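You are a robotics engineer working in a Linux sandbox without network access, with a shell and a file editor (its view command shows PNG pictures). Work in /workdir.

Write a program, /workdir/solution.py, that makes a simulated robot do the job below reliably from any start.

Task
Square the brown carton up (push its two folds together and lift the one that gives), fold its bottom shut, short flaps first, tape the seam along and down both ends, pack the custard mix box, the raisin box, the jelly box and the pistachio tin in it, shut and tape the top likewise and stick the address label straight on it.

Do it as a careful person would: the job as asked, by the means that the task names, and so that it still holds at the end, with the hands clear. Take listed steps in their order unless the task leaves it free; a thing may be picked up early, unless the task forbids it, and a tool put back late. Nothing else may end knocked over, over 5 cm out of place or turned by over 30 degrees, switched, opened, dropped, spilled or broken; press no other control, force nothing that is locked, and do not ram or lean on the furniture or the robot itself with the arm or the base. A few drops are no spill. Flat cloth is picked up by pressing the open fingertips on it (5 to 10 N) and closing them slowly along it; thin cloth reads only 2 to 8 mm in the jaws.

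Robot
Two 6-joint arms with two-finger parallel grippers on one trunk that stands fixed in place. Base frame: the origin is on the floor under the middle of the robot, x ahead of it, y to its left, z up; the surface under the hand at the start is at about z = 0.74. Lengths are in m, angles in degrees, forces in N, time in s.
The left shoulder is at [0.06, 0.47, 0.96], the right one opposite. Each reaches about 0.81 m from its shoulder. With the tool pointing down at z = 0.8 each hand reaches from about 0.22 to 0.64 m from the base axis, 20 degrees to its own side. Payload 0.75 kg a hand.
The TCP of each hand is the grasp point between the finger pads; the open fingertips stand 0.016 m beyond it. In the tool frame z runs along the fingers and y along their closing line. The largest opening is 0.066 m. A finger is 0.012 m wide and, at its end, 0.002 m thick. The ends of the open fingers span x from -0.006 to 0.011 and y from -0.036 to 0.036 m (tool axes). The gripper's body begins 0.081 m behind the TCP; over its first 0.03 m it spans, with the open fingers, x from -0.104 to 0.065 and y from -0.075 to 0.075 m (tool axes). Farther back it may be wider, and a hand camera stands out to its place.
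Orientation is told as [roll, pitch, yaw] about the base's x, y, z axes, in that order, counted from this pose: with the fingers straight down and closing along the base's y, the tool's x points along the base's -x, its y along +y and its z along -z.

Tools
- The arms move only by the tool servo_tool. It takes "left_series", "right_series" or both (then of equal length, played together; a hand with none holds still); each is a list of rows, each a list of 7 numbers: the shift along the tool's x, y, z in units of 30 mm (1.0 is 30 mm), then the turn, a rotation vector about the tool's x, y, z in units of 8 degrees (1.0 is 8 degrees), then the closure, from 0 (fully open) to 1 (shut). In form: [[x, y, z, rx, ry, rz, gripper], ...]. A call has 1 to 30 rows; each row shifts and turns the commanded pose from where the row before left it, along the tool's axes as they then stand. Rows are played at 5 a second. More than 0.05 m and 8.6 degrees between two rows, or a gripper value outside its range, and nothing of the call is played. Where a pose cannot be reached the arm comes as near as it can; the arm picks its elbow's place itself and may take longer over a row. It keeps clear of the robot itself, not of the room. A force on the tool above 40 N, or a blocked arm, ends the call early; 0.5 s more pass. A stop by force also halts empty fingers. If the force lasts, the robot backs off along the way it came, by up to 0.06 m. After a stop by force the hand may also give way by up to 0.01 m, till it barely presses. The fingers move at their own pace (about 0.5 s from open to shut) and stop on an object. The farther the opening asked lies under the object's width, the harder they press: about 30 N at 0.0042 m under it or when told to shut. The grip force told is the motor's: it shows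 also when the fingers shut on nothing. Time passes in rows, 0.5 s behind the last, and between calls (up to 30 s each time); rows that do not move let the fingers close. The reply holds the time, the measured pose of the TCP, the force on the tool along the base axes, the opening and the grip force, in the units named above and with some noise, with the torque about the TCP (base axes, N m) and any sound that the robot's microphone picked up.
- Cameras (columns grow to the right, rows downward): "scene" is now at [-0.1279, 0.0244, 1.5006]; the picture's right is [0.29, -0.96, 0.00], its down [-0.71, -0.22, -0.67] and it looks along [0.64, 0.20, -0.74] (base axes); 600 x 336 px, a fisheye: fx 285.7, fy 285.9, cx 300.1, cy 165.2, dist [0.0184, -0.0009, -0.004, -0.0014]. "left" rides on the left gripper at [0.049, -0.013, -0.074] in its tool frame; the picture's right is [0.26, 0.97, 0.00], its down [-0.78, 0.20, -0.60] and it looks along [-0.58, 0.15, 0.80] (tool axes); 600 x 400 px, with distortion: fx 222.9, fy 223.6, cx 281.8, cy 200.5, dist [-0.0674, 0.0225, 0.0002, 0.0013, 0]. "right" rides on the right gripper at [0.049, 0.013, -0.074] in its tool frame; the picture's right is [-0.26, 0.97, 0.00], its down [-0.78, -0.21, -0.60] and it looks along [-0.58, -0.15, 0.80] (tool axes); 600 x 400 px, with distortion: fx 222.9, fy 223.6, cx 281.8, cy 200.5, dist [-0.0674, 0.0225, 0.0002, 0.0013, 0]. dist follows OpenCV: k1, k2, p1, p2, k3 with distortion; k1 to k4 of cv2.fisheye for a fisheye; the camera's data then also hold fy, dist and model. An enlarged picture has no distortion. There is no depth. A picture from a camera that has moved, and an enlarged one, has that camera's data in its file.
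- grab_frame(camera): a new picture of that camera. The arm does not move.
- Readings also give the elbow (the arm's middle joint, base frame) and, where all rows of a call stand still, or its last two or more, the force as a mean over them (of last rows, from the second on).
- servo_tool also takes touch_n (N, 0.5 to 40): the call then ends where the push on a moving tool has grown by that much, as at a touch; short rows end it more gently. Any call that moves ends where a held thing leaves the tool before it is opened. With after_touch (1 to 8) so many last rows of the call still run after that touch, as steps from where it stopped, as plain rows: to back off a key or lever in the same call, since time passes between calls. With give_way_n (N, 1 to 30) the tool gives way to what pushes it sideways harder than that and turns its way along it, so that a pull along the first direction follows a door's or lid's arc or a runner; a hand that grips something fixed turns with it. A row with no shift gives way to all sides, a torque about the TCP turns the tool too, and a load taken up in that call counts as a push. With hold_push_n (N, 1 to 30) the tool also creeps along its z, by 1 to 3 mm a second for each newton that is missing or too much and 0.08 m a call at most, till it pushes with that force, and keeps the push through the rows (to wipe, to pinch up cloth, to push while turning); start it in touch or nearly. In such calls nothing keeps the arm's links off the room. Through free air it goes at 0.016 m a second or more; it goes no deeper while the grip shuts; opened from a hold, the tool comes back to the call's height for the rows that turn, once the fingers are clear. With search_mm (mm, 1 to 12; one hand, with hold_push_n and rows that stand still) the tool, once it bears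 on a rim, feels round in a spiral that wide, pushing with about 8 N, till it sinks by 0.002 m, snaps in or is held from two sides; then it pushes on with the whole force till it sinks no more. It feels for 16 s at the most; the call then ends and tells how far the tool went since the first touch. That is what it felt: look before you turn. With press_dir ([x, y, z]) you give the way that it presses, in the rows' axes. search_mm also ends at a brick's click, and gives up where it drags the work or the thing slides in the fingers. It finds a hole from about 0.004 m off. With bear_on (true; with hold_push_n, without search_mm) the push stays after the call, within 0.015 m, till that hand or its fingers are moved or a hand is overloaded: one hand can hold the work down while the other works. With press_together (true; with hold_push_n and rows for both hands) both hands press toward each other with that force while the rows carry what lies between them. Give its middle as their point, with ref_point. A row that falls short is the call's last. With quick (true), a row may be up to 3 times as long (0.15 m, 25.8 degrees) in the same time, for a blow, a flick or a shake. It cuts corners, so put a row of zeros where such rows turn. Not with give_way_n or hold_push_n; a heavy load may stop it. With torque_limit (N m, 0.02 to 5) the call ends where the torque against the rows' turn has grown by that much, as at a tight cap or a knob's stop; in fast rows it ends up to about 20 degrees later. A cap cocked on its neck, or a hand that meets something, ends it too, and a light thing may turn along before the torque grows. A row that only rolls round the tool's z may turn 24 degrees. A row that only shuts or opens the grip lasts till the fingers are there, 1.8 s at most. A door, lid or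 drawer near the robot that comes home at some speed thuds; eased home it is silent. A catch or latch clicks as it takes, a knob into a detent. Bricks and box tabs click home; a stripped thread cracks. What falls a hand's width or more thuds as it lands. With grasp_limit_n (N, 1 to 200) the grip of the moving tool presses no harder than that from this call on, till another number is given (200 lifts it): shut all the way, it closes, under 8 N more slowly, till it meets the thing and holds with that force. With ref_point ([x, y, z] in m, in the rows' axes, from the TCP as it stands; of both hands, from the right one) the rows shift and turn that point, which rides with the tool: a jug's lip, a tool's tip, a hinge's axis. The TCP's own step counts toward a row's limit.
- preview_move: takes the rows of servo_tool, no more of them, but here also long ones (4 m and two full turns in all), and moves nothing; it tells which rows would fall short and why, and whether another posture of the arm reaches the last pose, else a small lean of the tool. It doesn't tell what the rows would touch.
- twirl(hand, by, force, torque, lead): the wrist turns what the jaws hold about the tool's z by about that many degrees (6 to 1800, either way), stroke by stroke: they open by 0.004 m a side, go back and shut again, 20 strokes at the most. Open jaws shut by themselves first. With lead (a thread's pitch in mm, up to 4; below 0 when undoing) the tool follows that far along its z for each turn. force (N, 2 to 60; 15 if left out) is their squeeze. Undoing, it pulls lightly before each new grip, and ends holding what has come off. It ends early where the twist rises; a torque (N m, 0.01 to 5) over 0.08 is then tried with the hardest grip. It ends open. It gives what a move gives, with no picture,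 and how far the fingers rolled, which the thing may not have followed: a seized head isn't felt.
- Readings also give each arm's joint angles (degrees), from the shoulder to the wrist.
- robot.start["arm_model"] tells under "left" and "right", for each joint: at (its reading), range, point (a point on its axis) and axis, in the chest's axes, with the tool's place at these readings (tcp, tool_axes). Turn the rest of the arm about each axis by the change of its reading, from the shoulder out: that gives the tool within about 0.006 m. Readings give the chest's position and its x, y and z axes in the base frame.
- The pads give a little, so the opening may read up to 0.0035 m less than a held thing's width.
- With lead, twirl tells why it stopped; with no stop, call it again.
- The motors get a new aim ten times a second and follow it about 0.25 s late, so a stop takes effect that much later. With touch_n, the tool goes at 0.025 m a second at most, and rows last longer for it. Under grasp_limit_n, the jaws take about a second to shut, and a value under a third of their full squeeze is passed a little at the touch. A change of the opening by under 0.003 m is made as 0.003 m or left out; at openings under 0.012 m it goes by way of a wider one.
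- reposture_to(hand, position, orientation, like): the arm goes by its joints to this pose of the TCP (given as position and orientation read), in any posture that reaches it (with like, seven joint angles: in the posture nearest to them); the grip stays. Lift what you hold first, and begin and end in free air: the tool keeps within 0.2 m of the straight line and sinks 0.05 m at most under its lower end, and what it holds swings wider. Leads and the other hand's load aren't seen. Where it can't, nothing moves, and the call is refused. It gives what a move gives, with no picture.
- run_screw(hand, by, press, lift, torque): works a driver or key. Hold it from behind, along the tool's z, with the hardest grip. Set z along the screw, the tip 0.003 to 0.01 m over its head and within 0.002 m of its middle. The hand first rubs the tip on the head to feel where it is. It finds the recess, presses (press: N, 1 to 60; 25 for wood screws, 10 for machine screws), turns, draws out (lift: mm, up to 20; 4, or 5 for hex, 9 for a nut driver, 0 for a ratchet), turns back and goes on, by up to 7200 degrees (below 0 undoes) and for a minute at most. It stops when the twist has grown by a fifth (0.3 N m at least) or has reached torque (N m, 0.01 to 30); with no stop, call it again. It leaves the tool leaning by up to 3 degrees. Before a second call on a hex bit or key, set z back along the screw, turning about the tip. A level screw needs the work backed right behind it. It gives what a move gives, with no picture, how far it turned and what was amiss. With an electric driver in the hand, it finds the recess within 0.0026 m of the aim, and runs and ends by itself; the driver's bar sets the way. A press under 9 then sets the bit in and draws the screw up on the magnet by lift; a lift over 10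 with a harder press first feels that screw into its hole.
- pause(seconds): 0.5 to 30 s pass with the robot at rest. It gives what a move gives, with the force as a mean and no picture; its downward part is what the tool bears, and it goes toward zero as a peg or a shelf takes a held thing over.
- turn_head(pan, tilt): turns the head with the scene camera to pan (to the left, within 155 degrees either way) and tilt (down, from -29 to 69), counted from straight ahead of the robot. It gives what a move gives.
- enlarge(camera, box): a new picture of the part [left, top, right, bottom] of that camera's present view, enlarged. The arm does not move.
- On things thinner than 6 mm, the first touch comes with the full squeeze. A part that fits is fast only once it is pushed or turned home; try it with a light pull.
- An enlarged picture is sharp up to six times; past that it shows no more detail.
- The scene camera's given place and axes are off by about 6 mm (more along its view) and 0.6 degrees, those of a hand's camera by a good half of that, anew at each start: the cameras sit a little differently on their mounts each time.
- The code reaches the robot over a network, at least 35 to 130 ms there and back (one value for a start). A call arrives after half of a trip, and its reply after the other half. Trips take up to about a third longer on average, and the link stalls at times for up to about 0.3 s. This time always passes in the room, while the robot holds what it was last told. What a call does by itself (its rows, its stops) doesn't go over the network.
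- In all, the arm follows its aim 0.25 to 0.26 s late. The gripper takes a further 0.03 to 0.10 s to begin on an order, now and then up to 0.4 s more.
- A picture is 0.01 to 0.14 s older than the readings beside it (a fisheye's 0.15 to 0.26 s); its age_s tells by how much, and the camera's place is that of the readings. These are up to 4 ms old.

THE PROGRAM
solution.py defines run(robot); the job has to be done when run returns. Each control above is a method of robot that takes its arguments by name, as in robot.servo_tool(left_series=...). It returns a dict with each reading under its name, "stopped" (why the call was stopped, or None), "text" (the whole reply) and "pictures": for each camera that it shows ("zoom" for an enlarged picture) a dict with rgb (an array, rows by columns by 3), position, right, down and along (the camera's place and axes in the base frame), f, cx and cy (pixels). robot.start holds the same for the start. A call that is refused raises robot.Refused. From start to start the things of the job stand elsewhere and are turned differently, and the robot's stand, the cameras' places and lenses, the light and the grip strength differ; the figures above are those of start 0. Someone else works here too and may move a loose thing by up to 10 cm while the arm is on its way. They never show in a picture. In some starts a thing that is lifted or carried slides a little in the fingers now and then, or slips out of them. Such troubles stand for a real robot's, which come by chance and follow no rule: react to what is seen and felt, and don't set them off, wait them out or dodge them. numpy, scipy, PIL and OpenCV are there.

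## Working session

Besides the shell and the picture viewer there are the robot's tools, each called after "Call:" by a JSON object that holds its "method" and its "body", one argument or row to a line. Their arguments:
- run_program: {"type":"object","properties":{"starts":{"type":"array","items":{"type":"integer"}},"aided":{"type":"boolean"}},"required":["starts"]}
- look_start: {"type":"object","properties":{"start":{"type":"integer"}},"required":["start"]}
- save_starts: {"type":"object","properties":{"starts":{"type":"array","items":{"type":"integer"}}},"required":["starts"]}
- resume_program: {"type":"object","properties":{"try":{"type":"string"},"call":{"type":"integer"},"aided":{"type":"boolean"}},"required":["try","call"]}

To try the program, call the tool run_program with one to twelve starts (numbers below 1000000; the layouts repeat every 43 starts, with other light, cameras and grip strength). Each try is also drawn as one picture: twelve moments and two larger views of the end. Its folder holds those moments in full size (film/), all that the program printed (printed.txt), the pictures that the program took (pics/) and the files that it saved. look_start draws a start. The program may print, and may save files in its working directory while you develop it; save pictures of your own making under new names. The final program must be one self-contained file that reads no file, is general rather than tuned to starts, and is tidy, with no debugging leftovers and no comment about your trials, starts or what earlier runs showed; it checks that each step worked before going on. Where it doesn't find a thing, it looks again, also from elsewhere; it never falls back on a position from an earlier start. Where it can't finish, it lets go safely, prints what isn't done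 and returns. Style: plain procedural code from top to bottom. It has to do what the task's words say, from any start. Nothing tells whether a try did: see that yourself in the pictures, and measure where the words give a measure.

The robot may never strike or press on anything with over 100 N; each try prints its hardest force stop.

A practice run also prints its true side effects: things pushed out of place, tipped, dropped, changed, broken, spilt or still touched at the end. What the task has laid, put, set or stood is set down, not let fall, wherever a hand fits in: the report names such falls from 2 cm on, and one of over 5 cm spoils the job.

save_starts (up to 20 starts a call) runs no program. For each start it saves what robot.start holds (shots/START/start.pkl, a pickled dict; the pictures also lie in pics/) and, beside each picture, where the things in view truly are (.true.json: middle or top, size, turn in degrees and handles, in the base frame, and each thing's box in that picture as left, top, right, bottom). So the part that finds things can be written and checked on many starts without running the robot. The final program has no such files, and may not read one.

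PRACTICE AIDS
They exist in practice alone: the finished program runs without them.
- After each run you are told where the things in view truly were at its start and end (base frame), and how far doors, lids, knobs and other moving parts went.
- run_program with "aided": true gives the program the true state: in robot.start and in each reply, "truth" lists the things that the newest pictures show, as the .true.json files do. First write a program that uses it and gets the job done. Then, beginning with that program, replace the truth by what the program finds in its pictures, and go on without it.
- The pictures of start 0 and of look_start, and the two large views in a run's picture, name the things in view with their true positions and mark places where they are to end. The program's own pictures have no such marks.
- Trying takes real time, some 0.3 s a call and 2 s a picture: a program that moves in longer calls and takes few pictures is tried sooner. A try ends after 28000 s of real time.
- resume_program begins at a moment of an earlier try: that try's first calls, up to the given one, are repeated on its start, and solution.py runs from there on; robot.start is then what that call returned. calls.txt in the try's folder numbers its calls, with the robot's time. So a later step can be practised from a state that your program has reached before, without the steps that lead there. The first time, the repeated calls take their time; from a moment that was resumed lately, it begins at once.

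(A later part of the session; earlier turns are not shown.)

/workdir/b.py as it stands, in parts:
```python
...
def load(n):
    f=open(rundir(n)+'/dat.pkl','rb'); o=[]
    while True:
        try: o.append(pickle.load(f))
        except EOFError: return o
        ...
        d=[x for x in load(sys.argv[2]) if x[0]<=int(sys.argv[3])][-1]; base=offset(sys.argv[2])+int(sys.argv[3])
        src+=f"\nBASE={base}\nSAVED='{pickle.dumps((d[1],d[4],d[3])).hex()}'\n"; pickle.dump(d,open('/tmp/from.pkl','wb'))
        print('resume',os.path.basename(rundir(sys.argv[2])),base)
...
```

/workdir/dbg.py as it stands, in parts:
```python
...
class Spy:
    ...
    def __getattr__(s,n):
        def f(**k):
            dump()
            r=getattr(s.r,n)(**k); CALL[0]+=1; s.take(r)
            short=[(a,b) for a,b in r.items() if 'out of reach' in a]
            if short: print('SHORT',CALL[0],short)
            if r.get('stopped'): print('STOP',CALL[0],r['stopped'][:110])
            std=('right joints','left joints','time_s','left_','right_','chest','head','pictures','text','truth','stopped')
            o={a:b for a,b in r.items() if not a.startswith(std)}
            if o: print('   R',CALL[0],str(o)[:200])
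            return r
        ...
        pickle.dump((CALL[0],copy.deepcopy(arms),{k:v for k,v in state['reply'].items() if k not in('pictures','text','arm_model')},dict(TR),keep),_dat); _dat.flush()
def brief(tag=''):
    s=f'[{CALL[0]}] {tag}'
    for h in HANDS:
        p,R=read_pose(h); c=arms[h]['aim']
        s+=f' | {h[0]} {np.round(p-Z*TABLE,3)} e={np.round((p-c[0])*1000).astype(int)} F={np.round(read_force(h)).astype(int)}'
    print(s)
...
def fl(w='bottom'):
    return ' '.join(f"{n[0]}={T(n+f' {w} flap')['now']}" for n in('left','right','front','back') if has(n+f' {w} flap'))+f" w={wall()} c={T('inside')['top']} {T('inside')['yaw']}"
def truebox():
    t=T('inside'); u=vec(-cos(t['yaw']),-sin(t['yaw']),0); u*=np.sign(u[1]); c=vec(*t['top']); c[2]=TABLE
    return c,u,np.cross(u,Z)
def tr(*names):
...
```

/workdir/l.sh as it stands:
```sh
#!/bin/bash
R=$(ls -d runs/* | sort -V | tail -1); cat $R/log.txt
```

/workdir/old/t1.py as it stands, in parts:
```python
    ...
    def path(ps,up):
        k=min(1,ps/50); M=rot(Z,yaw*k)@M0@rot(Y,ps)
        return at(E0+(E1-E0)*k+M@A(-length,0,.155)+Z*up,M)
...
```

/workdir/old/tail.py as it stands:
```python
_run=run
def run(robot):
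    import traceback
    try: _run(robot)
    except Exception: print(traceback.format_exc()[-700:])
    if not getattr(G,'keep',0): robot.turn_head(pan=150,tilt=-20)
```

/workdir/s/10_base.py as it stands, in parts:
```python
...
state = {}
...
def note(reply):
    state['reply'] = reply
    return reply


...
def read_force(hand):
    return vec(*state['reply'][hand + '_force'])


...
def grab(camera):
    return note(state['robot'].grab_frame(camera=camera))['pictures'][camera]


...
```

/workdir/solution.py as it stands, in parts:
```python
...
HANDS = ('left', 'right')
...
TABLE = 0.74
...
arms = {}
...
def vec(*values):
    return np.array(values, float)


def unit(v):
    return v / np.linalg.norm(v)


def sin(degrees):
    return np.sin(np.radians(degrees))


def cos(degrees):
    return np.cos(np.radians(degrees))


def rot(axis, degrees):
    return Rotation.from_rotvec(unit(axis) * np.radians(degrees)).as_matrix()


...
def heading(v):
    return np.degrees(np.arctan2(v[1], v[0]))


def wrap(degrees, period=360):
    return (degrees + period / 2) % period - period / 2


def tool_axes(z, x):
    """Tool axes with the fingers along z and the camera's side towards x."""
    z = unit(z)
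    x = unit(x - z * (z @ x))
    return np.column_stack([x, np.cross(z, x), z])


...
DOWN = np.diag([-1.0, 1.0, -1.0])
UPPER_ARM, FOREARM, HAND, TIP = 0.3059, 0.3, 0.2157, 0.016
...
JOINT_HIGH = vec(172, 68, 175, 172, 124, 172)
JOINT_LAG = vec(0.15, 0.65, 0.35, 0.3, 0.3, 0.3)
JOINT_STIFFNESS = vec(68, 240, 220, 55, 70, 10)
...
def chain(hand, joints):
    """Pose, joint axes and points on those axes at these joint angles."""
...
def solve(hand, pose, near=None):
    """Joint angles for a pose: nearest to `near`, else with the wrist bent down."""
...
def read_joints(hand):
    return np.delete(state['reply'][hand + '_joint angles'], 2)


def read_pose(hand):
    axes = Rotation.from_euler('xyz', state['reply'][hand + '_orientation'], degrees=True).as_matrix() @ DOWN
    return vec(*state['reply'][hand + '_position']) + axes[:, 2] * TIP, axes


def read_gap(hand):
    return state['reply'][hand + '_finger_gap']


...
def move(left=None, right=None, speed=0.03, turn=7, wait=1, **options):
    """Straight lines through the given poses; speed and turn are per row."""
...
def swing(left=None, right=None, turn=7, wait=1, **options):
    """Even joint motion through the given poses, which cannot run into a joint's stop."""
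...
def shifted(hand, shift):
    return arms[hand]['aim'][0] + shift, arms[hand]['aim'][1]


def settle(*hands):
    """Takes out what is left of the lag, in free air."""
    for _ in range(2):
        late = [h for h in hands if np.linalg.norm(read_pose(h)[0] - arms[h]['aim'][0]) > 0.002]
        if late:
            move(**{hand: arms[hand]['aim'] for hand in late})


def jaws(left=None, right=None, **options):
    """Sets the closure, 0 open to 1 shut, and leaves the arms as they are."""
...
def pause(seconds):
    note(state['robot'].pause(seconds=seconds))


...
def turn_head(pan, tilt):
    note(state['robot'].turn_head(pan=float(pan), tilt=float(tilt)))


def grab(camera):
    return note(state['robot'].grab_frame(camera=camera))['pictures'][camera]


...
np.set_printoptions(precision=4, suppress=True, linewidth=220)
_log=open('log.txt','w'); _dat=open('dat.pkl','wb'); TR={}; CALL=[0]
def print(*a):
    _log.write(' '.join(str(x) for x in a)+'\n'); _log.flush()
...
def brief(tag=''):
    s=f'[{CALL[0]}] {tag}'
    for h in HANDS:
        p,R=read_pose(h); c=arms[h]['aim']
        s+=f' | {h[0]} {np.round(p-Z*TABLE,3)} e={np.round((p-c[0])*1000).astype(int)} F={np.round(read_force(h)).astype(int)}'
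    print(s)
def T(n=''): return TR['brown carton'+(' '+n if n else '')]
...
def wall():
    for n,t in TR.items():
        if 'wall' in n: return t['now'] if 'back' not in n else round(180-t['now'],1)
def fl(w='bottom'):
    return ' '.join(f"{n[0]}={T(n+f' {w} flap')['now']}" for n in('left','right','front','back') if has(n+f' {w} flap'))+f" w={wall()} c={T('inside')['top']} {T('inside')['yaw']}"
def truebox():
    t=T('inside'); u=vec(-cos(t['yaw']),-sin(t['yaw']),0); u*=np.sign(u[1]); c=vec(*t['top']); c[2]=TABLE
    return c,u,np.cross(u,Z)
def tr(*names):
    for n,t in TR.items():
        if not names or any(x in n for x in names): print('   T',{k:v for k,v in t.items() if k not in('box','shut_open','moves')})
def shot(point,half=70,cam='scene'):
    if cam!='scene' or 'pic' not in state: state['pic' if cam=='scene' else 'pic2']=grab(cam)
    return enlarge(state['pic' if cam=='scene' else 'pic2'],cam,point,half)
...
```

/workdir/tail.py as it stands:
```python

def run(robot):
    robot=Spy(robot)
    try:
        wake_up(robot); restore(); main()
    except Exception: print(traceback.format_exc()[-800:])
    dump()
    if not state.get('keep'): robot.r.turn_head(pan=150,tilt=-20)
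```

View /workdir/v/m.png

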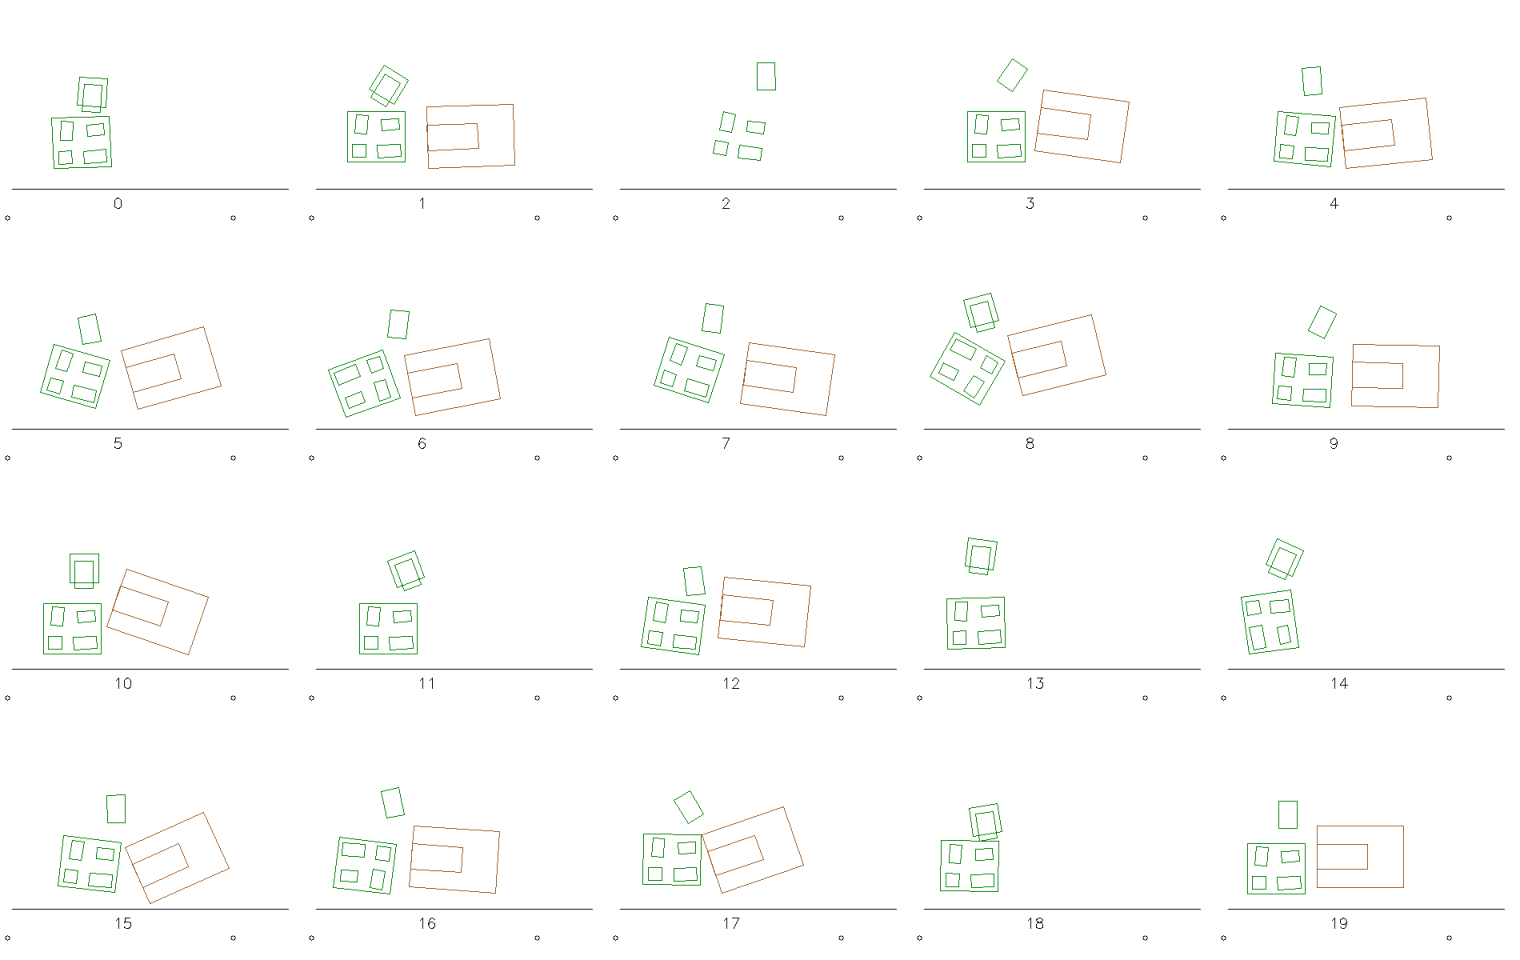

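```bash
cd /workdir && cat > s/30_carton.py <<'E'
# ---------------------------------------------------------------- the carton

LENGTH, WIDTH, WALL, FLAP = 0.21, 0.15, 0.106, 0.075


def leaning(towards, degrees, x):
    """Tool axes with the fingers down and the hand leaning towards a level direction."""
    return tool_axes(-Z * cos(degrees) - towards * sin(degrees), x)


def square_up(right_fold, along):
    """Pushes the two folds together, lifts the right one and bends the tube past square."""
    ahead = np.cross(along, Z)
    left_fold = right_fold + along * (LENGTH + WIDTH)

    def left_at(point, tilt=22):
        return point, leaning(along, tilt, -ahead)

    def right_at(point, tilt=35):
        return point, leaning(-along, tilt, -ahead)

    arms['left']['grip'] = arms['right']['grip'] = 1.0
    swing(left_at(left_fold + along * 0.012 + Z * 0.15), right_at(right_fold - along * 0.012 + Z * 0.15))
    move(left_at(left_fold + along * 0.012 + Z * 0.02), right_at(right_fold - along * 0.012 + Z * 0.02))
    low = {'left': left_at(left_fold + along * 0.003 + Z * 0.002), 'right': right_at(right_fold + Z * 0.008)}
    move(left_at(low['left'][0] + along * 0.009), right_at(low['right'][0] - along * 0.012), speed=0.008)
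    for force in (3, 15):
        move(**low, speed=0.004, wait=2, push={'left': -along * force, 'right': along * force}, free=False)
        brief(wall())
    for angle, force, shift, left_tilt, right_tilt in (
            (9, 15, 0, 22, 35), (20, 12, 0, 22, 35), (30, 9, 0.02, 22, 40), (45, 6, 0.05, 22, 45),
            (60, 4, 0.08, 30, 50), (75, 3, 0.11, 44, 50), (90, 3, 0.12, 46, 40), (98, 3, 0.12, 46, 30)):
        foot = left_fold - along * shift
        fold = foot - along * (LENGTH + WIDTH * cos(angle)) + Z * (0.006 + WIDTH * sin(angle))
        move(left_at(foot + along * 0.002 + Z * 0.002, left_tilt), right_at(fold, right_tilt), speed=0.008,
             push={'left': -along * force, 'right': unit(foot - fold) * force}, free=False)
        brief(f'{angle} {wall()}')
    corner = foot - along * LENGTH + Z * 0.004

    def lean_on(angle, force):
        move(right=right_at(corner + WIDTH * (Z * sin(angle) - along * cos(angle)), 15), speed=0.01,
             push={'right': unit(along * 0.25 - Z) * force}, free=False)
        brief(f'{angle} {wall()}')

    lean_on(100, 8)
    move(left=[shifted('left', along * 0.06 + Z * 0.08), left_at(foot + along * 0.2 + Z * 0.25)], speed=0.02)
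    for angle in (110, 122, 134):
        lean_on(angle, 5)
    pause(2)
    for angle in (120, 105, 90):
        lean_on(angle, 3)
    move(right=shifted('right', Z * 0.04 - along * 0.02), speed=0.01)


def stand_up(hinge, along, goal, goal_along, depth):
    """Takes the lying tube by its upper near flap and stands it on its far end, `depth` from that hinge."""
    turn = wrap(heading(goal_along) - heading(along))
    ahead = np.cross(along, Z)
    first_edge = vec(*(hinge + ahead * depth)[:2], TABLE)
    last_edge = goal - np.cross(goal_along, Z) * WIDTH / 2

    def grasp(angle, lift, back=0.0):
        side = rot(Z, turn * min(1, angle / 60)) @ along
        tube = rot(side, angle) @ np.column_stack([np.cross(side, Z), side, Z])
        edge = last_edge + (first_edge - last_edge) * cos(angle)
        fingers = rot(side, max(12, angle + 2)) @ np.cross(side, Z)
        return edge + tube @ vec(-depth, 0, WIDTH + 0.005) + Z * lift - fingers * (0.019 + back), tool_axes(fingers, -side)

    arms['right']['grip'] = 0.0
    swing(right=grasp(0, 0.08, 0.07))
    move(right=grasp(0, 0, 0.07))
    move(right=grasp(0, 0), speed=0.015)
    jaws(right=1)
    brief(f'pinch {read_gap("right")}')
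    move(right=[grasp(angle, lift) for angle, lift in (
        (10, 0), (20, 0.005), (30, 0.01), (40, 0.012), (50, 0.012), (60, 0.012), (70, 0.012), (80, 0.01), (90, 0.006))],
        speed=0.015, turn=5)
    move(right=grasp(90, -0.002), speed=0.004, free=False)
    jaws(right=0)
    move(right=shifted('right', Z * 0.09), speed=0.02)


def shut_flaps(centre, along, height):
    """Folds the short flaps, holds them with the right hand and folds the long ones over them."""
    ahead = np.cross(along, Z)
    upright = tool_axes(-Z, -ahead)
    slanted = leaning(along, 50, -along)

    def at(u, v, z):
        return centre + along * u + ahead * v + Z * (height + z)

    def left(u, v, z):
        return at(u, v, z), slanted

    def right(u, v, z):
        return at(u, v, z), upright

    arms['left']['grip'], arms['right']['grip'] = 1.0, 0.0
    swing(left(0.15, 0, 0.12), right(-0.09, 0, 0.12))
    move(left(0.135, 0, 0.045), right(-0.09, 0, 0.045), speed=0.015)
    settle('left', 'right')
    brief(fl())
    for l, r in (((0.09, 0, 0.045), (-0.055, 0, 0.045)), ((0.07, -0.01, 0.035), (-0.035, 0.01, 0.04)),
                 ((0.062, -0.03, 0.01), (-0.02, 0.03, 0.03)), ((0.062, -0.03, -0.006), (-0.008, 0.03, 0.018)),
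                 ((0.062, -0.03, -0.006), (0, 0.03, 0.008)), ((0.062, -0.03, -0.006), (0, 0.03, -0.004))):
        move(left(*l), right(*r), speed=0.008, free=False)
        brief(fl())
    shot(at(0, 0, 0))
    move(left=[left(0.09, -0.03, 0.03), left(0.14, -0.03, 0.05), left(0.14, -0.11, 0.06), left(0.07, -0.11, 0.06)],
         speed=0.02)
    brief(fl())
    for angle in (0, 20, 40, 60, 75, 90):
        move(left=left(0.07, -0.079 + 0.055 * sin(angle), 0.055 * cos(angle) + 0.003 * sin(angle)), speed=0.008, free=False)
        brief(f'{angle} {fl()}')
    shot(at(0, 0, 0))
    move(right=[right(-0.01, 0.03, 0.1), right(-0.03, 0.11, 0.1), right(-0.03, 0.11, 0.06)], speed=0.02)
    brief(fl())
    for angle in (0, 20, 40, 60, 75, 90):
        move(right=right(-0.03, 0.082 - 0.055 * sin(angle), 0.055 * cos(angle) + 0.003 * sin(angle)), speed=0.008, free=False)
        brief(f'{angle} {fl()}')
    shot(at(0, 0, 0))
E
cat > x/a.py <<'E'
def main():
    turn_head(-8,55); grab('scene')
    w=T('back wall'); ahead=-unit(vec(*w['axis'])*vec(1,1,0)); along=np.cross(Z,ahead)
    square_up(vec(*w['pivot'][:2],TABLE),along)
    brief(f'squared {wall()}'); grab('scene')
    b=T('back bottom flap'); u=unit(vec(*b['axis'])*vec(1,1,0)); u*=np.sign(u[1])
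    stand_up(vec(*b['pivot']),u,vec(.35,-.16,TABLE),Y,.181)
    grab('scene'); brief('stood '+fl())
    c,u,ax=truebox(); shut_flaps(c,u,.181)
E
cat > dry.py <<'E'
"""dry.py [truthRUN N]: run solution.py on an ideal robot from /tmp/from.pkl or start 19"""
import sys,os,pickle,builtins,traceback,json,glob,numpy as np
import b as B
if os.path.exists('/tmp/from.pkl'): d=pickle.load(open('/tmp/from.pkl','rb')); st,tr=d[2],dict(d[3]); sent={h:d[1][h]['sent'] for h in d[1]}
else:
    st=pickle.load(open('/workdir/shots/19/start.pkl','rb')); tr={t['name']:t for t in json.load(open('/workdir/shots/19/pics/000_scene.true.json'))['things']}; sent=None
if len(sys.argv)>2: tr.update([x for x in B.load(sys.argv[1]) if x[0]<=int(sys.argv[2])][-1][3])
src=open('/workdir/solution.py').read().replace("open('log.txt','w')","open('/tmp/dry.log','w')").replace("open('dat.pkl','wb')","open('/dev/null','wb')")
L={}; exec(src,L); globals().update({k:L[k] for k in 'vec solve chain Rotation HANDS rot X Y Z DOWN TIP'.split()})
L['JOINT_LAG']*=0
BOX={'rail':((-.022,-.075,-.141),(.022,.075,-.097)),'mount':((-.106,-.025,-.166),(0,.025,-.097)),'cam':((0,-.012,-.116),(.066,.012,-.086)),'motor':((-.03,-.03,-.246),(.03,.03,-.141)),'fing':((-.02,-.04,-.097),(.02,.04,-.056))}
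GR={n:np.stack(np.meshgrid(*[np.linspace(x,y,max(2,int((y-x)/.02)+1)) for x,y in zip(a,b)]),-1).reshape(-1,3) for n,(a,b) in BOX.items()}
def cloud(h,q):
    (p,R),_,pt=chain(h,q); P=[];N=[]
    for n,g in GR.items():
        g=g+(vec(0,-.013 if h=='left' else .013,0) if n=='cam' else 0); P.append(p+g@R.T); N+=[n]*len(g)
    for k in np.linspace(0,1,8):
        for o in np.vstack([np.eye(3),-np.eye(3)])*.03: P.append([pt[2]+(pt[3]-pt[2])*k+o]); N.append('arm')
    return np.vstack(P),N
class Mock:
    Refused=KeyError
    def __init__(s):
        s.r=dict(st); s.r['truth']=list(tr.values()); s.r['stopped']=None; s.r['text']=''; s.start=dict(s.r); s.n=0
        s.q={h:np.delete(st[h+'_joint angles'],2) for h in HANDS}
        s.P={h:(vec(*st[h+'_position']),Rotation.from_euler('xyz',st[h+'_orientation'],degrees=True).as_matrix()@DOWN) for h in HANDS}
        if sent: s.P={h:(p-R[:,2]*TIP,R) for h,(p,R) in sent.items()}
    def out(s):
        s.n+=1
        for h in HANDS:
            s.r[h+'_position']=list(s.P[h][0]); s.r[h+'_orientation']=list(Rotation.from_matrix(s.P[h][1]@DOWN).as_euler('xyz',degrees=True)); s.r[h+'_joint angles']=list(np.insert(s.q[h],2,0)); s.r[h+'_force']=[0,0,0]
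            s.r[h+'_finger_gap']=.004 if L['arms'][h]['grip']>.9 else .066
        pic=dict(rgb=np.zeros((336,600,3),np.uint8),position=vec(-.13,0,1.5),right=-Y,down=vec(-.8,0,-.6),along=vec(.6,0,-.8),f=285,cx=300,cy=165)
        return {**s.r,'pictures':{k:pic for k in('scene','left','right','zoom')}}
    def servo_tool(s,left_series=None,right_series=None,**kw):
        S={h:x for h,x in(('left',left_series),('right',right_series)) if x}; gap=(9,);low={h:(9,) for h in HANDS}; w={h:999 for h in HANDS}; jump=0; plat=''
        for i in range(len(next(iter(S.values())))):
            for h,x in S.items():
                r=x[i]; p,R=s.P[h]; assert np.linalg.norm(r[:3])*.03<=.05 and np.linalg.norm(r[3:6])*8<=8.6,r
                p,R=s.P[h]=(p+R@vec(*r[:3])*.03,R@Rotation.from_rotvec(np.radians(vec(*r[3:6])*8)).as_matrix()); q=solve(h,(p+R[:,2]*TIP,R),s.q[h]); jump=max(jump,np.abs(q-s.q[h]).max()); s.q[h]=q; w[h]=min(w[h],abs(q[4]))
            C={h:cloud(h,s.q[h]) for h in HANDS}
            D=np.linalg.norm(C['left'][0][:,None]-C['right'][0][None],axis=2); a,b=np.unravel_index(D.argmin(),D.shape)
            gap=min(gap,(round(D[a,b],3),C['left'][1][a],C['right'][1][b]))
            for h in S:
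                k=C[h][0][:,2].argmin(); low[h]=min(low[h],(round(C[h][0][k,2]-.74,3),C[h][1][k]))
                if ((C[h][0][:,0]<.195)&(C[h][0][:,2]<.845)).any(): plat=f' PLATFORM {h}'
        m=plat
        if gap[0]<.025: m+=f' GAP{gap}'
        for h in S:
            if low[h][0]<.03: m+=f' LOW {h}{low[h]}'
            if w[h]<15: m+=f' SING {h} {w[h]:.0f}'
        if jump>15: m+=f' JUMP {jump:.0f}'
        if m or V: builtins.print(s.n+1,{h[0]:' '.join(str(int(x)) for x in s.q[h]) for h in S},m.replace('np.float64',''))
        return s.out()
    def __getattr__(s,n): return lambda **k: s.out()
V=os.environ.get('V')
try:
    L['wake_up'](L['Spy'](Mock())); L['restore'](); L['main'](); print('dry ok')
except Exception: print(traceback.format_exc()[-500:])
E
cat > x/d.py <<'E'
def main():
    square_up(vec(.397,-.28,TABLE),Y)
    stand_up(vec(.344,-.145,.895),Y,vec(.35,-.16,TABLE),Y,.181)
    shut_flaps(vec(.35,-.16,TABLE),Y,.181)
E
./b.py d && python3 dry.py
```

```text
11 {'l': '46 50 83 70 30 -12', 'r': '5 12 121 61 60 -35'}  LOW left((0.017), 'fing')
12 {'l': '47 51 82 74 31 -15', 'r': '14 9 118 50 53 -18'}  LOW left((0.014), 'fing')
13 {'l': '47 51 82 74 31 -15', 'r': '22 10 113 36 51 0'}  LOW left((0.014), 'fing')
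38 {'l': '57 31 83 54 30 107', 'r': '44 19 85 0 74 44'}  GAP((0.017), 'cam', 'rail')
39 {'l': '57 31 83 54 30 107', 'r': '44 19 87 0 72 44'}  GAP((0.017), 'cam', 'rail')
42 {'l': '65 18 91 41 28 125'}  GAP((0.024), 'cam', 'rail')
46 {'l': '56 27 83 48 33 113'}  GAP((0.023), 'cam', 'rail')
47 {'l': '56 29 83 50 33 110'}  GAP((0.022), 'cam', 'rail')
48 {'l': '56 30 84 53 32 107'}  GAP((0.02), 'cam', 'rail')
50 {'r': '34 26 64 0 89 34'}  GAP((0.021), 'cam', 'rail')
dry ok
```

```bash
cd /workdir && ./b.py a
```

```text
(no output)
```

Call:
{"method": "run_program", "body": {
  "starts": [19],
  "aided": true
}}

```text
start 19: the program ran to its end; ended at 5 s after 3 calls; force stops 0; side effects: none; picture: runs/029_start19/film.png
truly, at the start (base frame, m): brown carton middle [0.397, -0.025, 0.742], turned -90.0 degrees; custard mix box middle [0.288, 0.195, 0.771], turned -87.0 degrees; brown carton inside top [0.35, -0.025, 0.818], turned -90.0 degrees; raisin box middle [0.398, 0.19, 0.765], turned -87.0 degrees; jelly box middle [0.398, 0.31, 0.764], turned -3.0 degrees; pistachio tin middle [0.288, 0.32, 0.771], turned -90.0 degrees; address label middle [0.572, 0.2, 0.815], turned -90.0 degrees; brown carton left bottom flap middle [0.31, 0.005, 0.748], turned to 0.0 degrees (shut 90.0, open 0.0); brown carton front bottom flap middle [0.306, -0.025, 0.742], turned to 0.0 degrees (shut 90.0, open 0.0); brown carton left wall middle [0.397, 0.005, 0.748], turned to 2.0 degrees (shut 90.0, open 0.0); brown carton back bottom flap middle [0.306, -0.175, 0.751], turned to 0.0 degrees (shut 90.0, open 0.0); brown carton back wall middle [0.397, -0.175, 0.751], turned to 178.0 degrees (shut 90.0, open 0.0); brown carton left top flap middle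 [0.485, 0.005, 0.748], turned to 0.0 degrees (shut 90.0, open 0.0); brown carton front top flap middle [0.489, -0.025, 0.742], turned to 0.0 degrees (shut 90.0, open 0.0); brown carton back top flap middle [0.489, -0.175, 0.751], turned to 0.0 degrees (shut 90.0, open 0.0); goods board middle [0.348, 0.25, 0.745], turned -90.0 degrees
truly, at the end (base frame, m): brown carton middle [0.397, -0.025, 0.742], turned -90.0 degrees; custard mix box middle [0.288, 0.195, 0.771], turned -87.0 degrees; brown carton inside top [0.35, -0.025, 0.818], turned -90.0 degrees; raisin box middle [0.398, 0.19, 0.765], turned -87.0 degrees; jelly box middle [0.398, 0.31, 0.764], turned -3.0 degrees; pistachio tin middle [0.288, 0.32, 0.771], turned -90.0 degrees; address label middle [0.572, 0.2, 0.815], turned -90.0 degrees; brown carton left bottom flap middle [0.31, 0.005, 0.748], turned to 0.0 degrees (shut 90.0, open 0.0); brown carton front bottom flap middle [0.306, -0.025, 0.742], turned to 0.0 degrees (shut 90.0, open 0.0); brown carton left wall middle [0.397, 0.005, 0.748], turned to 2.0 degrees (shut 90.0, open 0.0); brown carton back bottom flap middle [0.306, -0.175, 0.751], turned to 0.0 degrees (shut 90.0, open 0.0); brown carton back wall middle [0.397, -0.175, 0.751], turned to 178.0 degrees (shut 90.0, open 0.0); brown carton left top flap middle [0.485, 0.005, 0.748], turned to 0.0 degrees (shut 90.0, open 0.0); brown carton front top flap middle [0.489, -0.025, 0.742], turned to 0.0 degrees (shut 90.0, open 0.0); brown carton back top flap middle [0.489, -0.175, 0.751], turned to 0.0 degrees (shut 90.0, open 0.0); goods board middle [0.348, 0.25, 0.745], turned -90.0 degrees
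truly, parts that move: brown carton left bottom flap turns from 90 (shut) to 0 (open) degrees: 0 at the start, 0 to 0 on the way, 0 at the end; brown carton front bottom flap turns from 90 (shut) to 0 (open) degrees: 0 at the start, 0 to 0 on the way, 0 at the end; brown carton left wall turns from 90 (shut) to 0 (open) degrees: 2 at the start, 2 to 2 on the way, 2 at the end; brown carton back bottom flap turns from 90 (shut) to 0 (open) degrees: 0 at the start, 0 to 0 on the way, 0 at the end; brown carton back wall turns from 90 (shut) to 0 (open) degrees: 178 at the start, 178 to 178 on the way, 178 at the end; brown carton left top flap turns from 90 (shut) to 0 (open) degrees: 0 at the start, 0 to 0 on the way, 0 at the end; brown carton front top flap turns from 90 (shut) to 0 (open) degrees: 0 at the start, 0 to 0 on the way, 0 at the end; brown carton back top flap turns from 90 (shut) to 0 (open) degrees: 0 at the start, 0 to 0 on the way, 0 at the end
```

```bash
cd /workdir && ./l.sh
```

```text
   R 2 {'taken': ''}
ong * 0.012 + Z * 0.15))
    ~~~~~^^^^^^^^^^^^^^^^^^^^^^^^^^^^^^^^^^^^^^^^^^^^^^^^^^^^^^^^^^^^^^^^^^^^^^^^^^^^^^^^^^^^^^^^^^^^^^^^
  File "solution.py", line 244, in swing
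    return play({hand: path + path[-1:] * wait for hand, path in paths.items()}, **options)
  File "solution.py", line 184, in play
    plans = {hand: commands(hand, paths[hand], push[hand]) for hand in paths}
                   ~~~~~~~~^^^^^^^^^^^^^^^^^^^^^^^^^^^^^^^
  File "solution.py", line 167, in commands
    mark = read_joints(hand) if not arm['push'].any() and not push.any() else joints
           ~~~~~~~~~~~^^^^^^
  File "solution.py", line 120, in read_joints
    return np.delete(state['reply'][hand + '_joint angles'], 2)
                     ~~~~~~~~~~~~~~^^^^^^^^^^^^^^^^^^^^^^^^
KeyError: 'left_joint angles'
```

```bash
cd /workdir && python3 - <<'E'
s=open('s/10_base.py').read()
s=s.replace("return note(state['robot'].grab_frame(camera=camera))['pictures'][camera]","return state['robot'].grab_frame(camera=camera)['pictures'][camera]")
open('s/10_base.py','w').write(s)
s=open('dbg.py').read().replace("'truth','stopped')\n","'truth','stopped','taken')\n"); open('dbg.py','w').write(s)
E
./b.py a
```

```text
(no output)
```

Call:
{"method": "run_program", "body": {
  "starts": [19],
  "aided": true
}}

```text
start 19: the program ran to its end; ended at 105 s after 63 calls; force stops 0; side effects: none; picture: runs/030_start19/film.png
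truly, at the start (base frame, m): brown carton middle [0.397, -0.025, 0.742], turned -90.0 degrees; custard mix box middle [0.288, 0.195, 0.771], turned -87.0 degrees; brown carton inside top [0.35, -0.025, 0.818], turned -90.0 degrees; raisin box middle [0.398, 0.19, 0.765], turned -87.0 degrees; jelly box middle [0.398, 0.31, 0.764], turned -3.0 degrees; pistachio tin middle [0.288, 0.32, 0.771], turned -90.0 degrees; address label middle [0.572, 0.2, 0.815], turned -90.0 degrees; brown carton left bottom flap middle [0.31, 0.005, 0.748], turned to 0.0 degrees (shut 90.0, open 0.0); brown carton front bottom flap middle [0.306, -0.025, 0.742], turned to 0.0 degrees (shut 90.0, open 0.0); brown carton left wall middle [0.397, 0.005, 0.748], turned to 2.0 degrees (shut 90.0, open 0.0); brown carton back bottom flap middle [0.306, -0.175, 0.751], turned to 0.0 degrees (shut 90.0, open 0.0); brown carton back wall middle [0.397, -0.175, 0.751], turned to 178.0 degrees (shut 90.0, open 0.0); brown carton left top flap middle [0.485, 0.005, 0.748], turned to 0.0 degrees (shut 90.0, open 0.0); brown carton front top flap middle [0.489, -0.025, 0.742], turned to 0.0 degrees (shut 90.0, open 0.0); brown carton back top flap middle [0.489, -0.175, 0.751], turned to 0.0 degrees (shut 90.0, open 0.0); goods board middle [0.348, 0.25, 0.745], turned -90.0 degrees
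truly, at the end (base frame, m): brown carton middle [0.31, -0.18, 0.869], turned -83.0 degrees; custard mix box middle [0.288, 0.195, 0.771], turned -87.0 degrees; brown carton inside top [0.387, -0.171, 0.916], turned -83.0 degrees; raisin box middle [0.398, 0.19, 0.765], turned -87.0 degrees; jelly box middle [0.398, 0.31, 0.764], turned -3.0 degrees; pistachio tin middle [0.288, 0.32, 0.771], turned -90.0 degrees; address label middle [0.572, 0.2, 0.815], turned -90.0 degrees; brown carton left bottom flap middle [0.374, -0.074, 0.956], turned to -1.5 degrees (shut 90.0, open 0.0); brown carton front bottom flap middle [0.311, -0.18, 0.96], turned to 1.1 degrees (shut 90.0, open 0.0); brown carton left wall middle [0.374, -0.075, 0.869], turned to 82.3 degrees (shut 90.0, open 0.0); brown carton back bottom flap middle [0.464, -0.181, 0.96], turned to 0.4 degrees (shut 90.0, open 0.0); brown carton back wall middle [0.464, -0.181, 0.869], turned to 97.7 degrees (shut 90.0, open 0.0); brown carton right bottom flap middle [0.4, -0.276, 0.955], turned to 16.5 degrees (shut 90.0, open 0.0); brown carton right wall middle [0.4, -0.287, 0.869], turned to 82.3 degrees (shut 90.0, open 0.0); brown carton left top flap middle [0.374, -0.075, 0.782], turned to 0.0 degrees (shut 90.0, open 0.0); brown carton front top flap middle [0.31, -0.18, 0.778], turned to 0.1 degrees (shut 90.0, open 0.0)
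truly, parts that move: brown carton left bottom flap turns from 90 (shut) to 0 (open) degrees: 0 at the start, -4.6 to 0 on the way, -1.5 at the end; brown carton front bottom flap turns from 90 (shut) to 0 (open) degrees: 0 at the start, 0 to 1.3 on the way, 1.1 at the end; brown carton left wall turns from 90 (shut) to 0 (open) degrees: 2 at the start, 2 to 135 on the way, 82.3 at the end; brown carton back bottom flap turns from 90 (shut) to 0 (open) degrees: 0 at the start, -8.8 to 1.5 on the way, 0.4 at the end; brown carton back wall turns from 90 (shut) to 0 (open) degrees: 178 at the start, 45 to 178 on the way, 97.7 at the end; brown carton left top flap turns from 90 (shut) to 0 (open) degrees: 0 at the start, 0 to 0 on the way, 0 at the end; brown carton front top flap turns from 90 (shut) to 0 (open) degrees: 0 at the start, 0 to 1.6 on the way, 0.1 at the end; brown carton back top flap turns from 90 (shut) to 0 (open) degrees: 0 at the start, -1 to 1.3 on the way, -1 at the end
```

```bash
cd /workdir && ./l.sh
```

```text
[6] 2.0 | l [0.394 0.081 0.003] e=[-3 -2  1] F=[-3  5  1] | r [ 0.396 -0.277  0.008] e=[-1  3  0] F=[-3 -3  1]
[7] 2.1 | l [0.396 0.081 0.003] e=[-1 -2  1] F=[-4 21  2] | r [ 0.397 -0.277  0.008] e=[0 3 0] F=[ -4 -17   1]
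[8] 9 10.6 | l [0.397 0.081 0.003] e=[ 0 -1  1] F=[-4 18  1] | r [ 0.394 -0.275  0.03 ] e=[-3  3  0] F=[  3 -14  -4]
[9] 20 22.2 | l [0.397 0.08  0.003] e=[ 0 -2  1] F=[-2 14  0] | r [ 0.394 -0.269  0.058] e=[-3  2  1] F=[  0 -10  -2]
[10] 30 32.6 | l [0.399 0.062 0.003] e=[2 0 1] F=[-5 12  1] | r [ 0.391 -0.274  0.082] e=[-6  6  1] F=[ 2 -7  0]
[11] 45 47.2 | l [0.397 0.032 0.003] e=[0 0 1] F=[-4  8  1] | r [ 0.391 -0.282  0.112] e=[-6  5 -1] F=[ 3 -4 -2]
[12] 60 60.7 | l [0.396 0.002 0.002] e=[-1  0  0] F=[-3  7  1] | r [ 0.392 -0.283  0.133] e=[-5  2 -3] F=[ 4 -2 -2]
[13] 75 75.0 | l [ 0.393 -0.029  0.001] e=[-4 -1 -1] F=[0 1 2] | r [ 0.395 -0.278  0.149] e=[-2  0 -2] F=[ 0 -2 -2]
[14] 90 89.2 | l [ 0.395 -0.037  0.001] e=[-2  1 -1] F=[-4  5  0] | r [ 0.395 -0.251  0.154] e=[-2 -1 -2] F=[ 0 -1 -2]
[15] 98 95.7 | l [ 0.399 -0.035  0.   ] e=[ 2  3 -2] F=[-3  7  1] | r [ 0.398 -0.235  0.152] e=[ 1 -5 -3] F=[-4 -6  2]
[16] 100 97.4 | l [ 0.404 -0.032  0.   ] e=[ 7  6 -2] F=[-2  9  1] | r [ 0.402 -0.231  0.151] e=[ 5 -7 -1] F=[-4 -7 12]
[18] 110 109.3 | l [0.396 0.161 0.25 ] e=[-1  1  0] F=[ 0  0 -3] | r [ 0.4   -0.2    0.145] e=[ 3 -1  0] F=[-1 -2  4]
[19] 122 123.0 | l [0.396 0.161 0.25 ] e=[-1  1  0] F=[ 0  0 -2] | r [ 0.395 -0.169  0.13 ] e=[-2  1 -1] F=[-2 -1  4]
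[20] 134 135.0 | l [0.396 0.161 0.251] e=[-1  1  1] F=[ 1  0 -2] | r [ 0.395 -0.144  0.111] e=[-2  1 -1] F=[-2 -1  4]
[22] 120 121.7 | l [0.396 0.161 0.252] e=[-1  1  2] F=[ 1  0 -2] | r [ 0.396 -0.176  0.132] e=[-1 -1 -2] F=[ 4  4 -1]
[23] 105 107.0 | l [0.396 0.161 0.252] e=[-1  1  2] F=[ 1  0 -2] | r [ 0.395 -0.211  0.147] e=[-2  0 -2] F=[ 4  3 -1]
[24] 90 92.6 | l [0.396 0.161 0.253] e=[-1  1  3] F=[ 1 -1 -1] | r [ 0.394 -0.248  0.152] e=[-3  2 -2] F=[4 3 2]
[25] squared 86.8 | l [0.396 0.161 0.253] e=[-1  1  3] F=[ 2 -2 -1] | r [ 0.398 -0.272  0.193] e=[ 1 -2 -1] F=[ 0  1 -2]
[30] pinch 0.0026 | l [0.397 0.161 0.254] e=[0 1 4] F=[ 1  0 -1] | r [ 0.323 -0.151  0.16 ] e=[0 1 1] F=[ 0 -2  2]
[35] stood l=0.0 r=0.1 f=1.1 b=-1.2 w=76.0 c=[0.356, -0.132, 0.916] -92.0 | l [0.397 0.161 0.255] e=[0 1 5] F=[ 1 -1  0] | r [ 0.432 -0.162  0.287] e=[ 1 -2 -1] F=[-6 -4 -4]
[38] l=-0.1 r=16.5 f=1.1 b=-0.9 w=81.9 c=[0.371, -0.188, 0.916] -104.0 | l [0.362 0.004 0.225] e=[ 1  1 -1] F=[0 0 2] | r [ 0.351 -0.223  0.225] e=[-1 -1 -1] F=[0 1 2]
[39] l=-0.1 r=16.5 f=1.1 b=-0.9 w=81.9 c=[0.371, -0.188, 0.916] -104.0 | l [ 0.358 -0.042  0.225] e=[-2  0 -1] F=[-4  4  0] | r [ 0.355 -0.188  0.226] e=[ 1 -1  0] F=[-3 -3 -2]
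[40] l=-0.1 r=16.5 f=1.1 b=-0.9 w=81.9 c=[0.371, -0.188, 0.916] -104.0 | l [ 0.347 -0.062  0.215] e=[-1  0 -1] F=[-3  5  1] | r [ 0.365 -0.169  0.221] e=[ 0 -1  0] F=[-3 -4 -2]
[41] l=-1.6 r=16.5 f=1.1 b=-0.9 w=82.0 c=[0.371, -0.192, 0.917] -100.0 | l [ 0.328 -0.069  0.191] e=[0 0 0] F=[0 0 1] | r [ 0.385 -0.154  0.212] e=[ 0 -1  1] F=[-5 -4  0]
[42] l=-1.7 r=16.5 f=1.1 b=-0.9 w=82.1 c=[0.391, -0.18, 0.916] -88.0 | l [ 0.328 -0.069  0.174] e=[ 0  0 -1] F=[1 0 3] | r [ 0.386 -0.142  0.2  ] e=[ 0 -1  1] F=[-4 -3  0]
[43] l=-3.9 r=16.5 f=1.1 b=-0.9 w=82.1 c=[0.402, -0.173, 0.916] -82.0 | l [ 0.328 -0.069  0.174] e=[ 0  0 -1] F=[0 0 2] | r [ 0.388 -0.135  0.19 ] e=[ 2 -2  1] F=[-4 -5  1]
[44] l=-4.6 r=16.5 f=1.1 b=-0.9 w=82.1 c=[0.403, -0.172, 0.917] -82.0 | l [ 0.328 -0.069  0.174] e=[ 0  0 -1] F=[ 2 -1 -1] | r [ 0.387 -0.135  0.177] e=[ 1 -2  0] F=[ 0 -2  2]
   R 46 {'4.01 times; it has an f, cx and cy of its own': ''}
[47] l=-1.9 r=16.5 f=1.1 b=-0.9 w=82.1 c=[0.403, -0.172, 0.917] -82.0 | l [ 0.247 -0.057  0.239] e=[-1  1 -2] F=[-2  4  0] | r [ 0.386 -0.134  0.177] e=[ 0 -1  0] F=[0 0 2]
[48] 0 l=-1.9 r=16.5 f=1.1 b=-0.9 w=82.1 c=[0.403, -0.172, 0.917] -82.0 | l [ 0.279 -0.058  0.236] e=[0 1 0] F=[-3  5  0] | r [ 0.386 -0.134  0.177] e=[ 0 -1  0] F=[0 0 1]
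[49] 20 l=-1.9 r=16.5 f=1.1 b=-0.9 w=82.1 c=[0.403, -0.172, 0.917] -82.0 | l [ 0.297 -0.061  0.234] e=[-1 -1  0] F=[-2  4  0] | r [ 0.386 -0.134  0.176] e=[ 0 -1 -1] F=[0 0 1]
[50] 40 l=-1.9 r=16.5 f=1.1 b=-0.9 w=82.1 c=[0.403, -0.172, 0.917] -82.0 | l [ 0.313 -0.062  0.226] e=[-2 -1  1] F=[-3  4 -1] | r [ 0.386 -0.135  0.176] e=[ 0 -1 -1] F=[ 0 -1  1]
[51] 60 l=-1.9 r=16.5 f=1.1 b=-0.9 w=82.1 c=[0.403, -0.172, 0.917] -82.0 | l [ 0.326 -0.062  0.212] e=[-1 -1  1] F=[-4  4  0] | r [ 0.386 -0.135  0.176] e=[ 0 -1 -1] F=[-1 -1  1]
[52] 75 l=-1.9 r=16.5 f=1.1 b=-0.9 w=82.1 c=[0.403, -0.172, 0.917] -82.0 | l [ 0.332 -0.062  0.2  ] e=[-1 -1  2] F=[0 0 2] | r [ 0.386 -0.135  0.176] e=[ 0 -2 -1] F=[ 0 -1  1]
[53] 90 l=-1.9 r=16.5 f=1.1 b=-0.9 w=82.1 c=[0.403, -0.172, 0.917] -82.0 | l [ 0.334 -0.062  0.186] e=[ 0 -1  2] F=[0 0 2] | r [ 0.386 -0.135  0.175] e=[ 0 -2 -2] F=[-1  0  1]
   R 54 {'4.01 times; it has an f, cx and cy of its own': ''}
[55] l=-1.5 r=16.5 f=1.1 b=-0.9 w=82.1 c=[0.402, -0.169, 0.916] -83.0 | l [ 0.334 -0.062  0.185] e=[0 0 1] F=[ 1 -1  1] | r [ 0.466 -0.166  0.247] e=[1 0 6] F=[7 5 7]
[56] 0 l=-1.5 r=16.5 f=1.1 b=0.4 w=82.3 c=[0.402, -0.169, 0.916] -83.0 | l [ 0.334 -0.061  0.184] e=[0 0 0] F=[ 0 -1  2] | r [ 0.435 -0.164  0.238] e=[-2  1  2] F=[2 2 1]
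[57] 20 l=-1.5 r=16.5 f=1.1 b=0.4 w=82.3 c=[0.402, -0.169, 0.916] -83.0 | l [ 0.334 -0.061  0.184] e=[0 0 0] F=[0 0 2] | r [ 0.417 -0.165  0.228] e=[-1 -1 -6] F=[5 5 0]
[58] 40 l=-1.5 r=16.5 f=1.1 b=0.4 w=82.3 c=[0.402, -0.169, 0.916] -83.0 | l [ 0.334 -0.061  0.184] e=[0 0 0] F=[-1  0  2] | r [ 0.401 -0.164  0.219] e=[-1  0 -6] F=[5 5 0]
[59] 60 l=-1.5 r=16.5 f=1.1 b=0.4 w=82.3 c=[0.402, -0.169, 0.916] -83.0 | l [ 0.334 -0.061  0.183] e=[ 0  0 -1] F=[-1  0  3] | r [ 0.388 -0.163  0.206] e=[-1  0 -5] F=[4 4 1]
[60] 75 l=-1.5 r=16.5 f=1.1 b=0.4 w=82.3 c=[0.402, -0.169, 0.916] -83.0 | l [ 0.334 -0.061  0.183] e=[ 0  0 -1] F=[0 0 0] | r [ 0.383 -0.163  0.193] e=[-1  0 -5] F=[4 4 0]
[61] 90 l=-1.5 r=16.5 f=1.1 b=0.4 w=82.3 c=[0.402, -0.169, 0.916] -83.0 | l [ 0.334 -0.061  0.183] e=[ 0  0 -1] F=[0 0 1] | r [ 0.381 -0.164  0.18 ] e=[-1 -1 -4] F=[ 0 -1  2]
   R 62 {'4.01 times; it has an f, cx and cy of its own': ''}
```

```bash
cd /workdir && cut -c1-40 runs/014_start19/log.txt | tail -22 | tr '\n' ';'; echo; grep -o 'LW=[-0-9.]*\|leftW=[-0-9.]*' runs/025_start19/log.txt | tr '\n' ' '; python3 - <<'E'
import b as B
print([(n,t['brown carton left wall']['now']) for n,a,r,t,k in B.load(30) if 23<n<38])
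s=open('dbg.py').read().replace("if o: print(","if o and n!='enlarge': print("); open('dbg.py','w').write(s)
E
```

```text
[36] back 105 110.1 | l [0.3   0.25  0.9;[37] back 90 95.2 | l [0.3   0.25  0.998;[38] back 88 93.5 | l [0.3   0.25  0.998;[39] free 91.1 | l [0.3   0.25  0.999] e;[42] 110 111.8 | l [0.3   0.25  0.999] e;[43] 122 125.3 | l [0.3   0.25  0.999] e;[44] 134 135.0 | l [0.3   0.25  0.999] e;[45] 146 135.0 | l [0.3   0.25  0.999] e;STOP 46 stopped in row 4 (right hand): t;[46] 158 135.0 | l [0.3   0.25  0.999] e;STOP 47 stopped in row 7 (right hand): t;[47] 170 135.0 | l [0.3   0.25  0.999] e;STOP 48 stopped in row 7 (right hand): t;[48] 170 135.0 | l [0.3   0.251 0.999] e;STOP 51 stopped in row 8 (right hand): t;[51] back 160 135.0 | l [0.3   0.251 0.9;[52] back 145 135.0 | l [0.3   0.251 0.9;[53] back 130 135.0 | l [0.3   0.251 0.9;[54] back 115 122.4 | l [0.3   0.251 0.9;[55] back 100 110.2 | l [0.3   0.251 0.9;[56] back 88 100.2 | l [0.3   0.251 0.99;[57] free 92.8 | l [0.3   0.251 0.998] e;
leftW=90.9 leftW=88.5 [(24, 92.6), (25, 86.8), (26, 86.8), (27, 81.5), (28, 81.5), (29, 81.5), (30, 74.2), (31, 76.0), (32, 76.0), (33, 76.0), (34, 76.0), (35, 76.0), (36, 76.0), (37, 81.9)]
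```

```bash
cd /workdir && python3 - <<'E'
s=open('s/30_carton.py').read()
s=s.replace("""    for angle in (120, 105, 90):
        lean_on(angle, 3)
    move(right=shifted('right', Z * 0.04 - along * 0.02), speed=0.01)
""","""    for angle in (120, 105, 95):
        lean_on(angle, 1)
    move(right=shifted('right', Z * 0.03), speed=0.008)
    move(right=shifted('right', Z * 0.1))
""")
s=s.replace("    swing(right=grasp(0, 0.08, 0.07))","    swing(right=grasp(0, 0.12, 0.07))")
s=s.replace("        brief(wall())\n","").replace("        brief(f'{angle} {wall()}')\n","")
open('s/30_carton.py','w').write(s)
s=open('dbg.py').read()
s=s.replace("""    t=T('inside'); u=vec(-cos(t['yaw']),-sin(t['yaw']),0); u*=np.sign(u[1]); c=vec(*t['top']); c[2]=TABLE
    return c,u,np.cross(u,Z)""","""    t=T('inside'); u=vec(-cos(t['yaw']),-sin(t['yaw']),0); u*=np.sign(u[1]); c=vec(*t['top']); c[2]=TABLE
    return c+u*(-.075*cos(wall())),u,np.cross(u,Z)""")
s=s.replace("""        s+=f' | {h[0]} {np.round(p-Z*TABLE,3)} e={np.round((p-c[0])*1000).astype(int)} F={np.round(read_force(h)).astype(int)}'""","""        if np.linalg.norm(LAST.get(h,0)-c[0])>1e-4: s+=f' |{h[0]} '+ints((p-Z*TABLE)*1000)+' e'+ints((p-c[0])*1000)+' F'+ints(read_force(h))
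        LAST[h]=c[0]""").replace("def brief(","LAST={}\ndef ints(v): return ','.join(str(int(round(x))) for x in v)\ndef brief(")
s=s.replace("""c={T('inside')['top']} {T('inside')['yaw']}\"""","""c={ints(vec(*T('inside')['top'])*1000)} {T('inside')['yaw']:.0f}\"""").replace("""f"{n[0]}={T(n+f' {w} flap')['now']}\"""","""f"{n[0]}={T(n+f' {w} flap')['now']:.0f}\"""")
open('dbg.py','w').write(s)
E
./b.py a; python3 - <<'E'
import sys; sys.path.insert(0,'/workdir')
import b as B
print([(n,t['brown carton left wall']['now']) for n,a,r,t,k in B.load(30) if 18<n<25])
E
```

```text
[(19, 123.0), (20, 135.0), (21, 135.0), (22, 121.7), (23, 107.0), (24, 92.6)]
```

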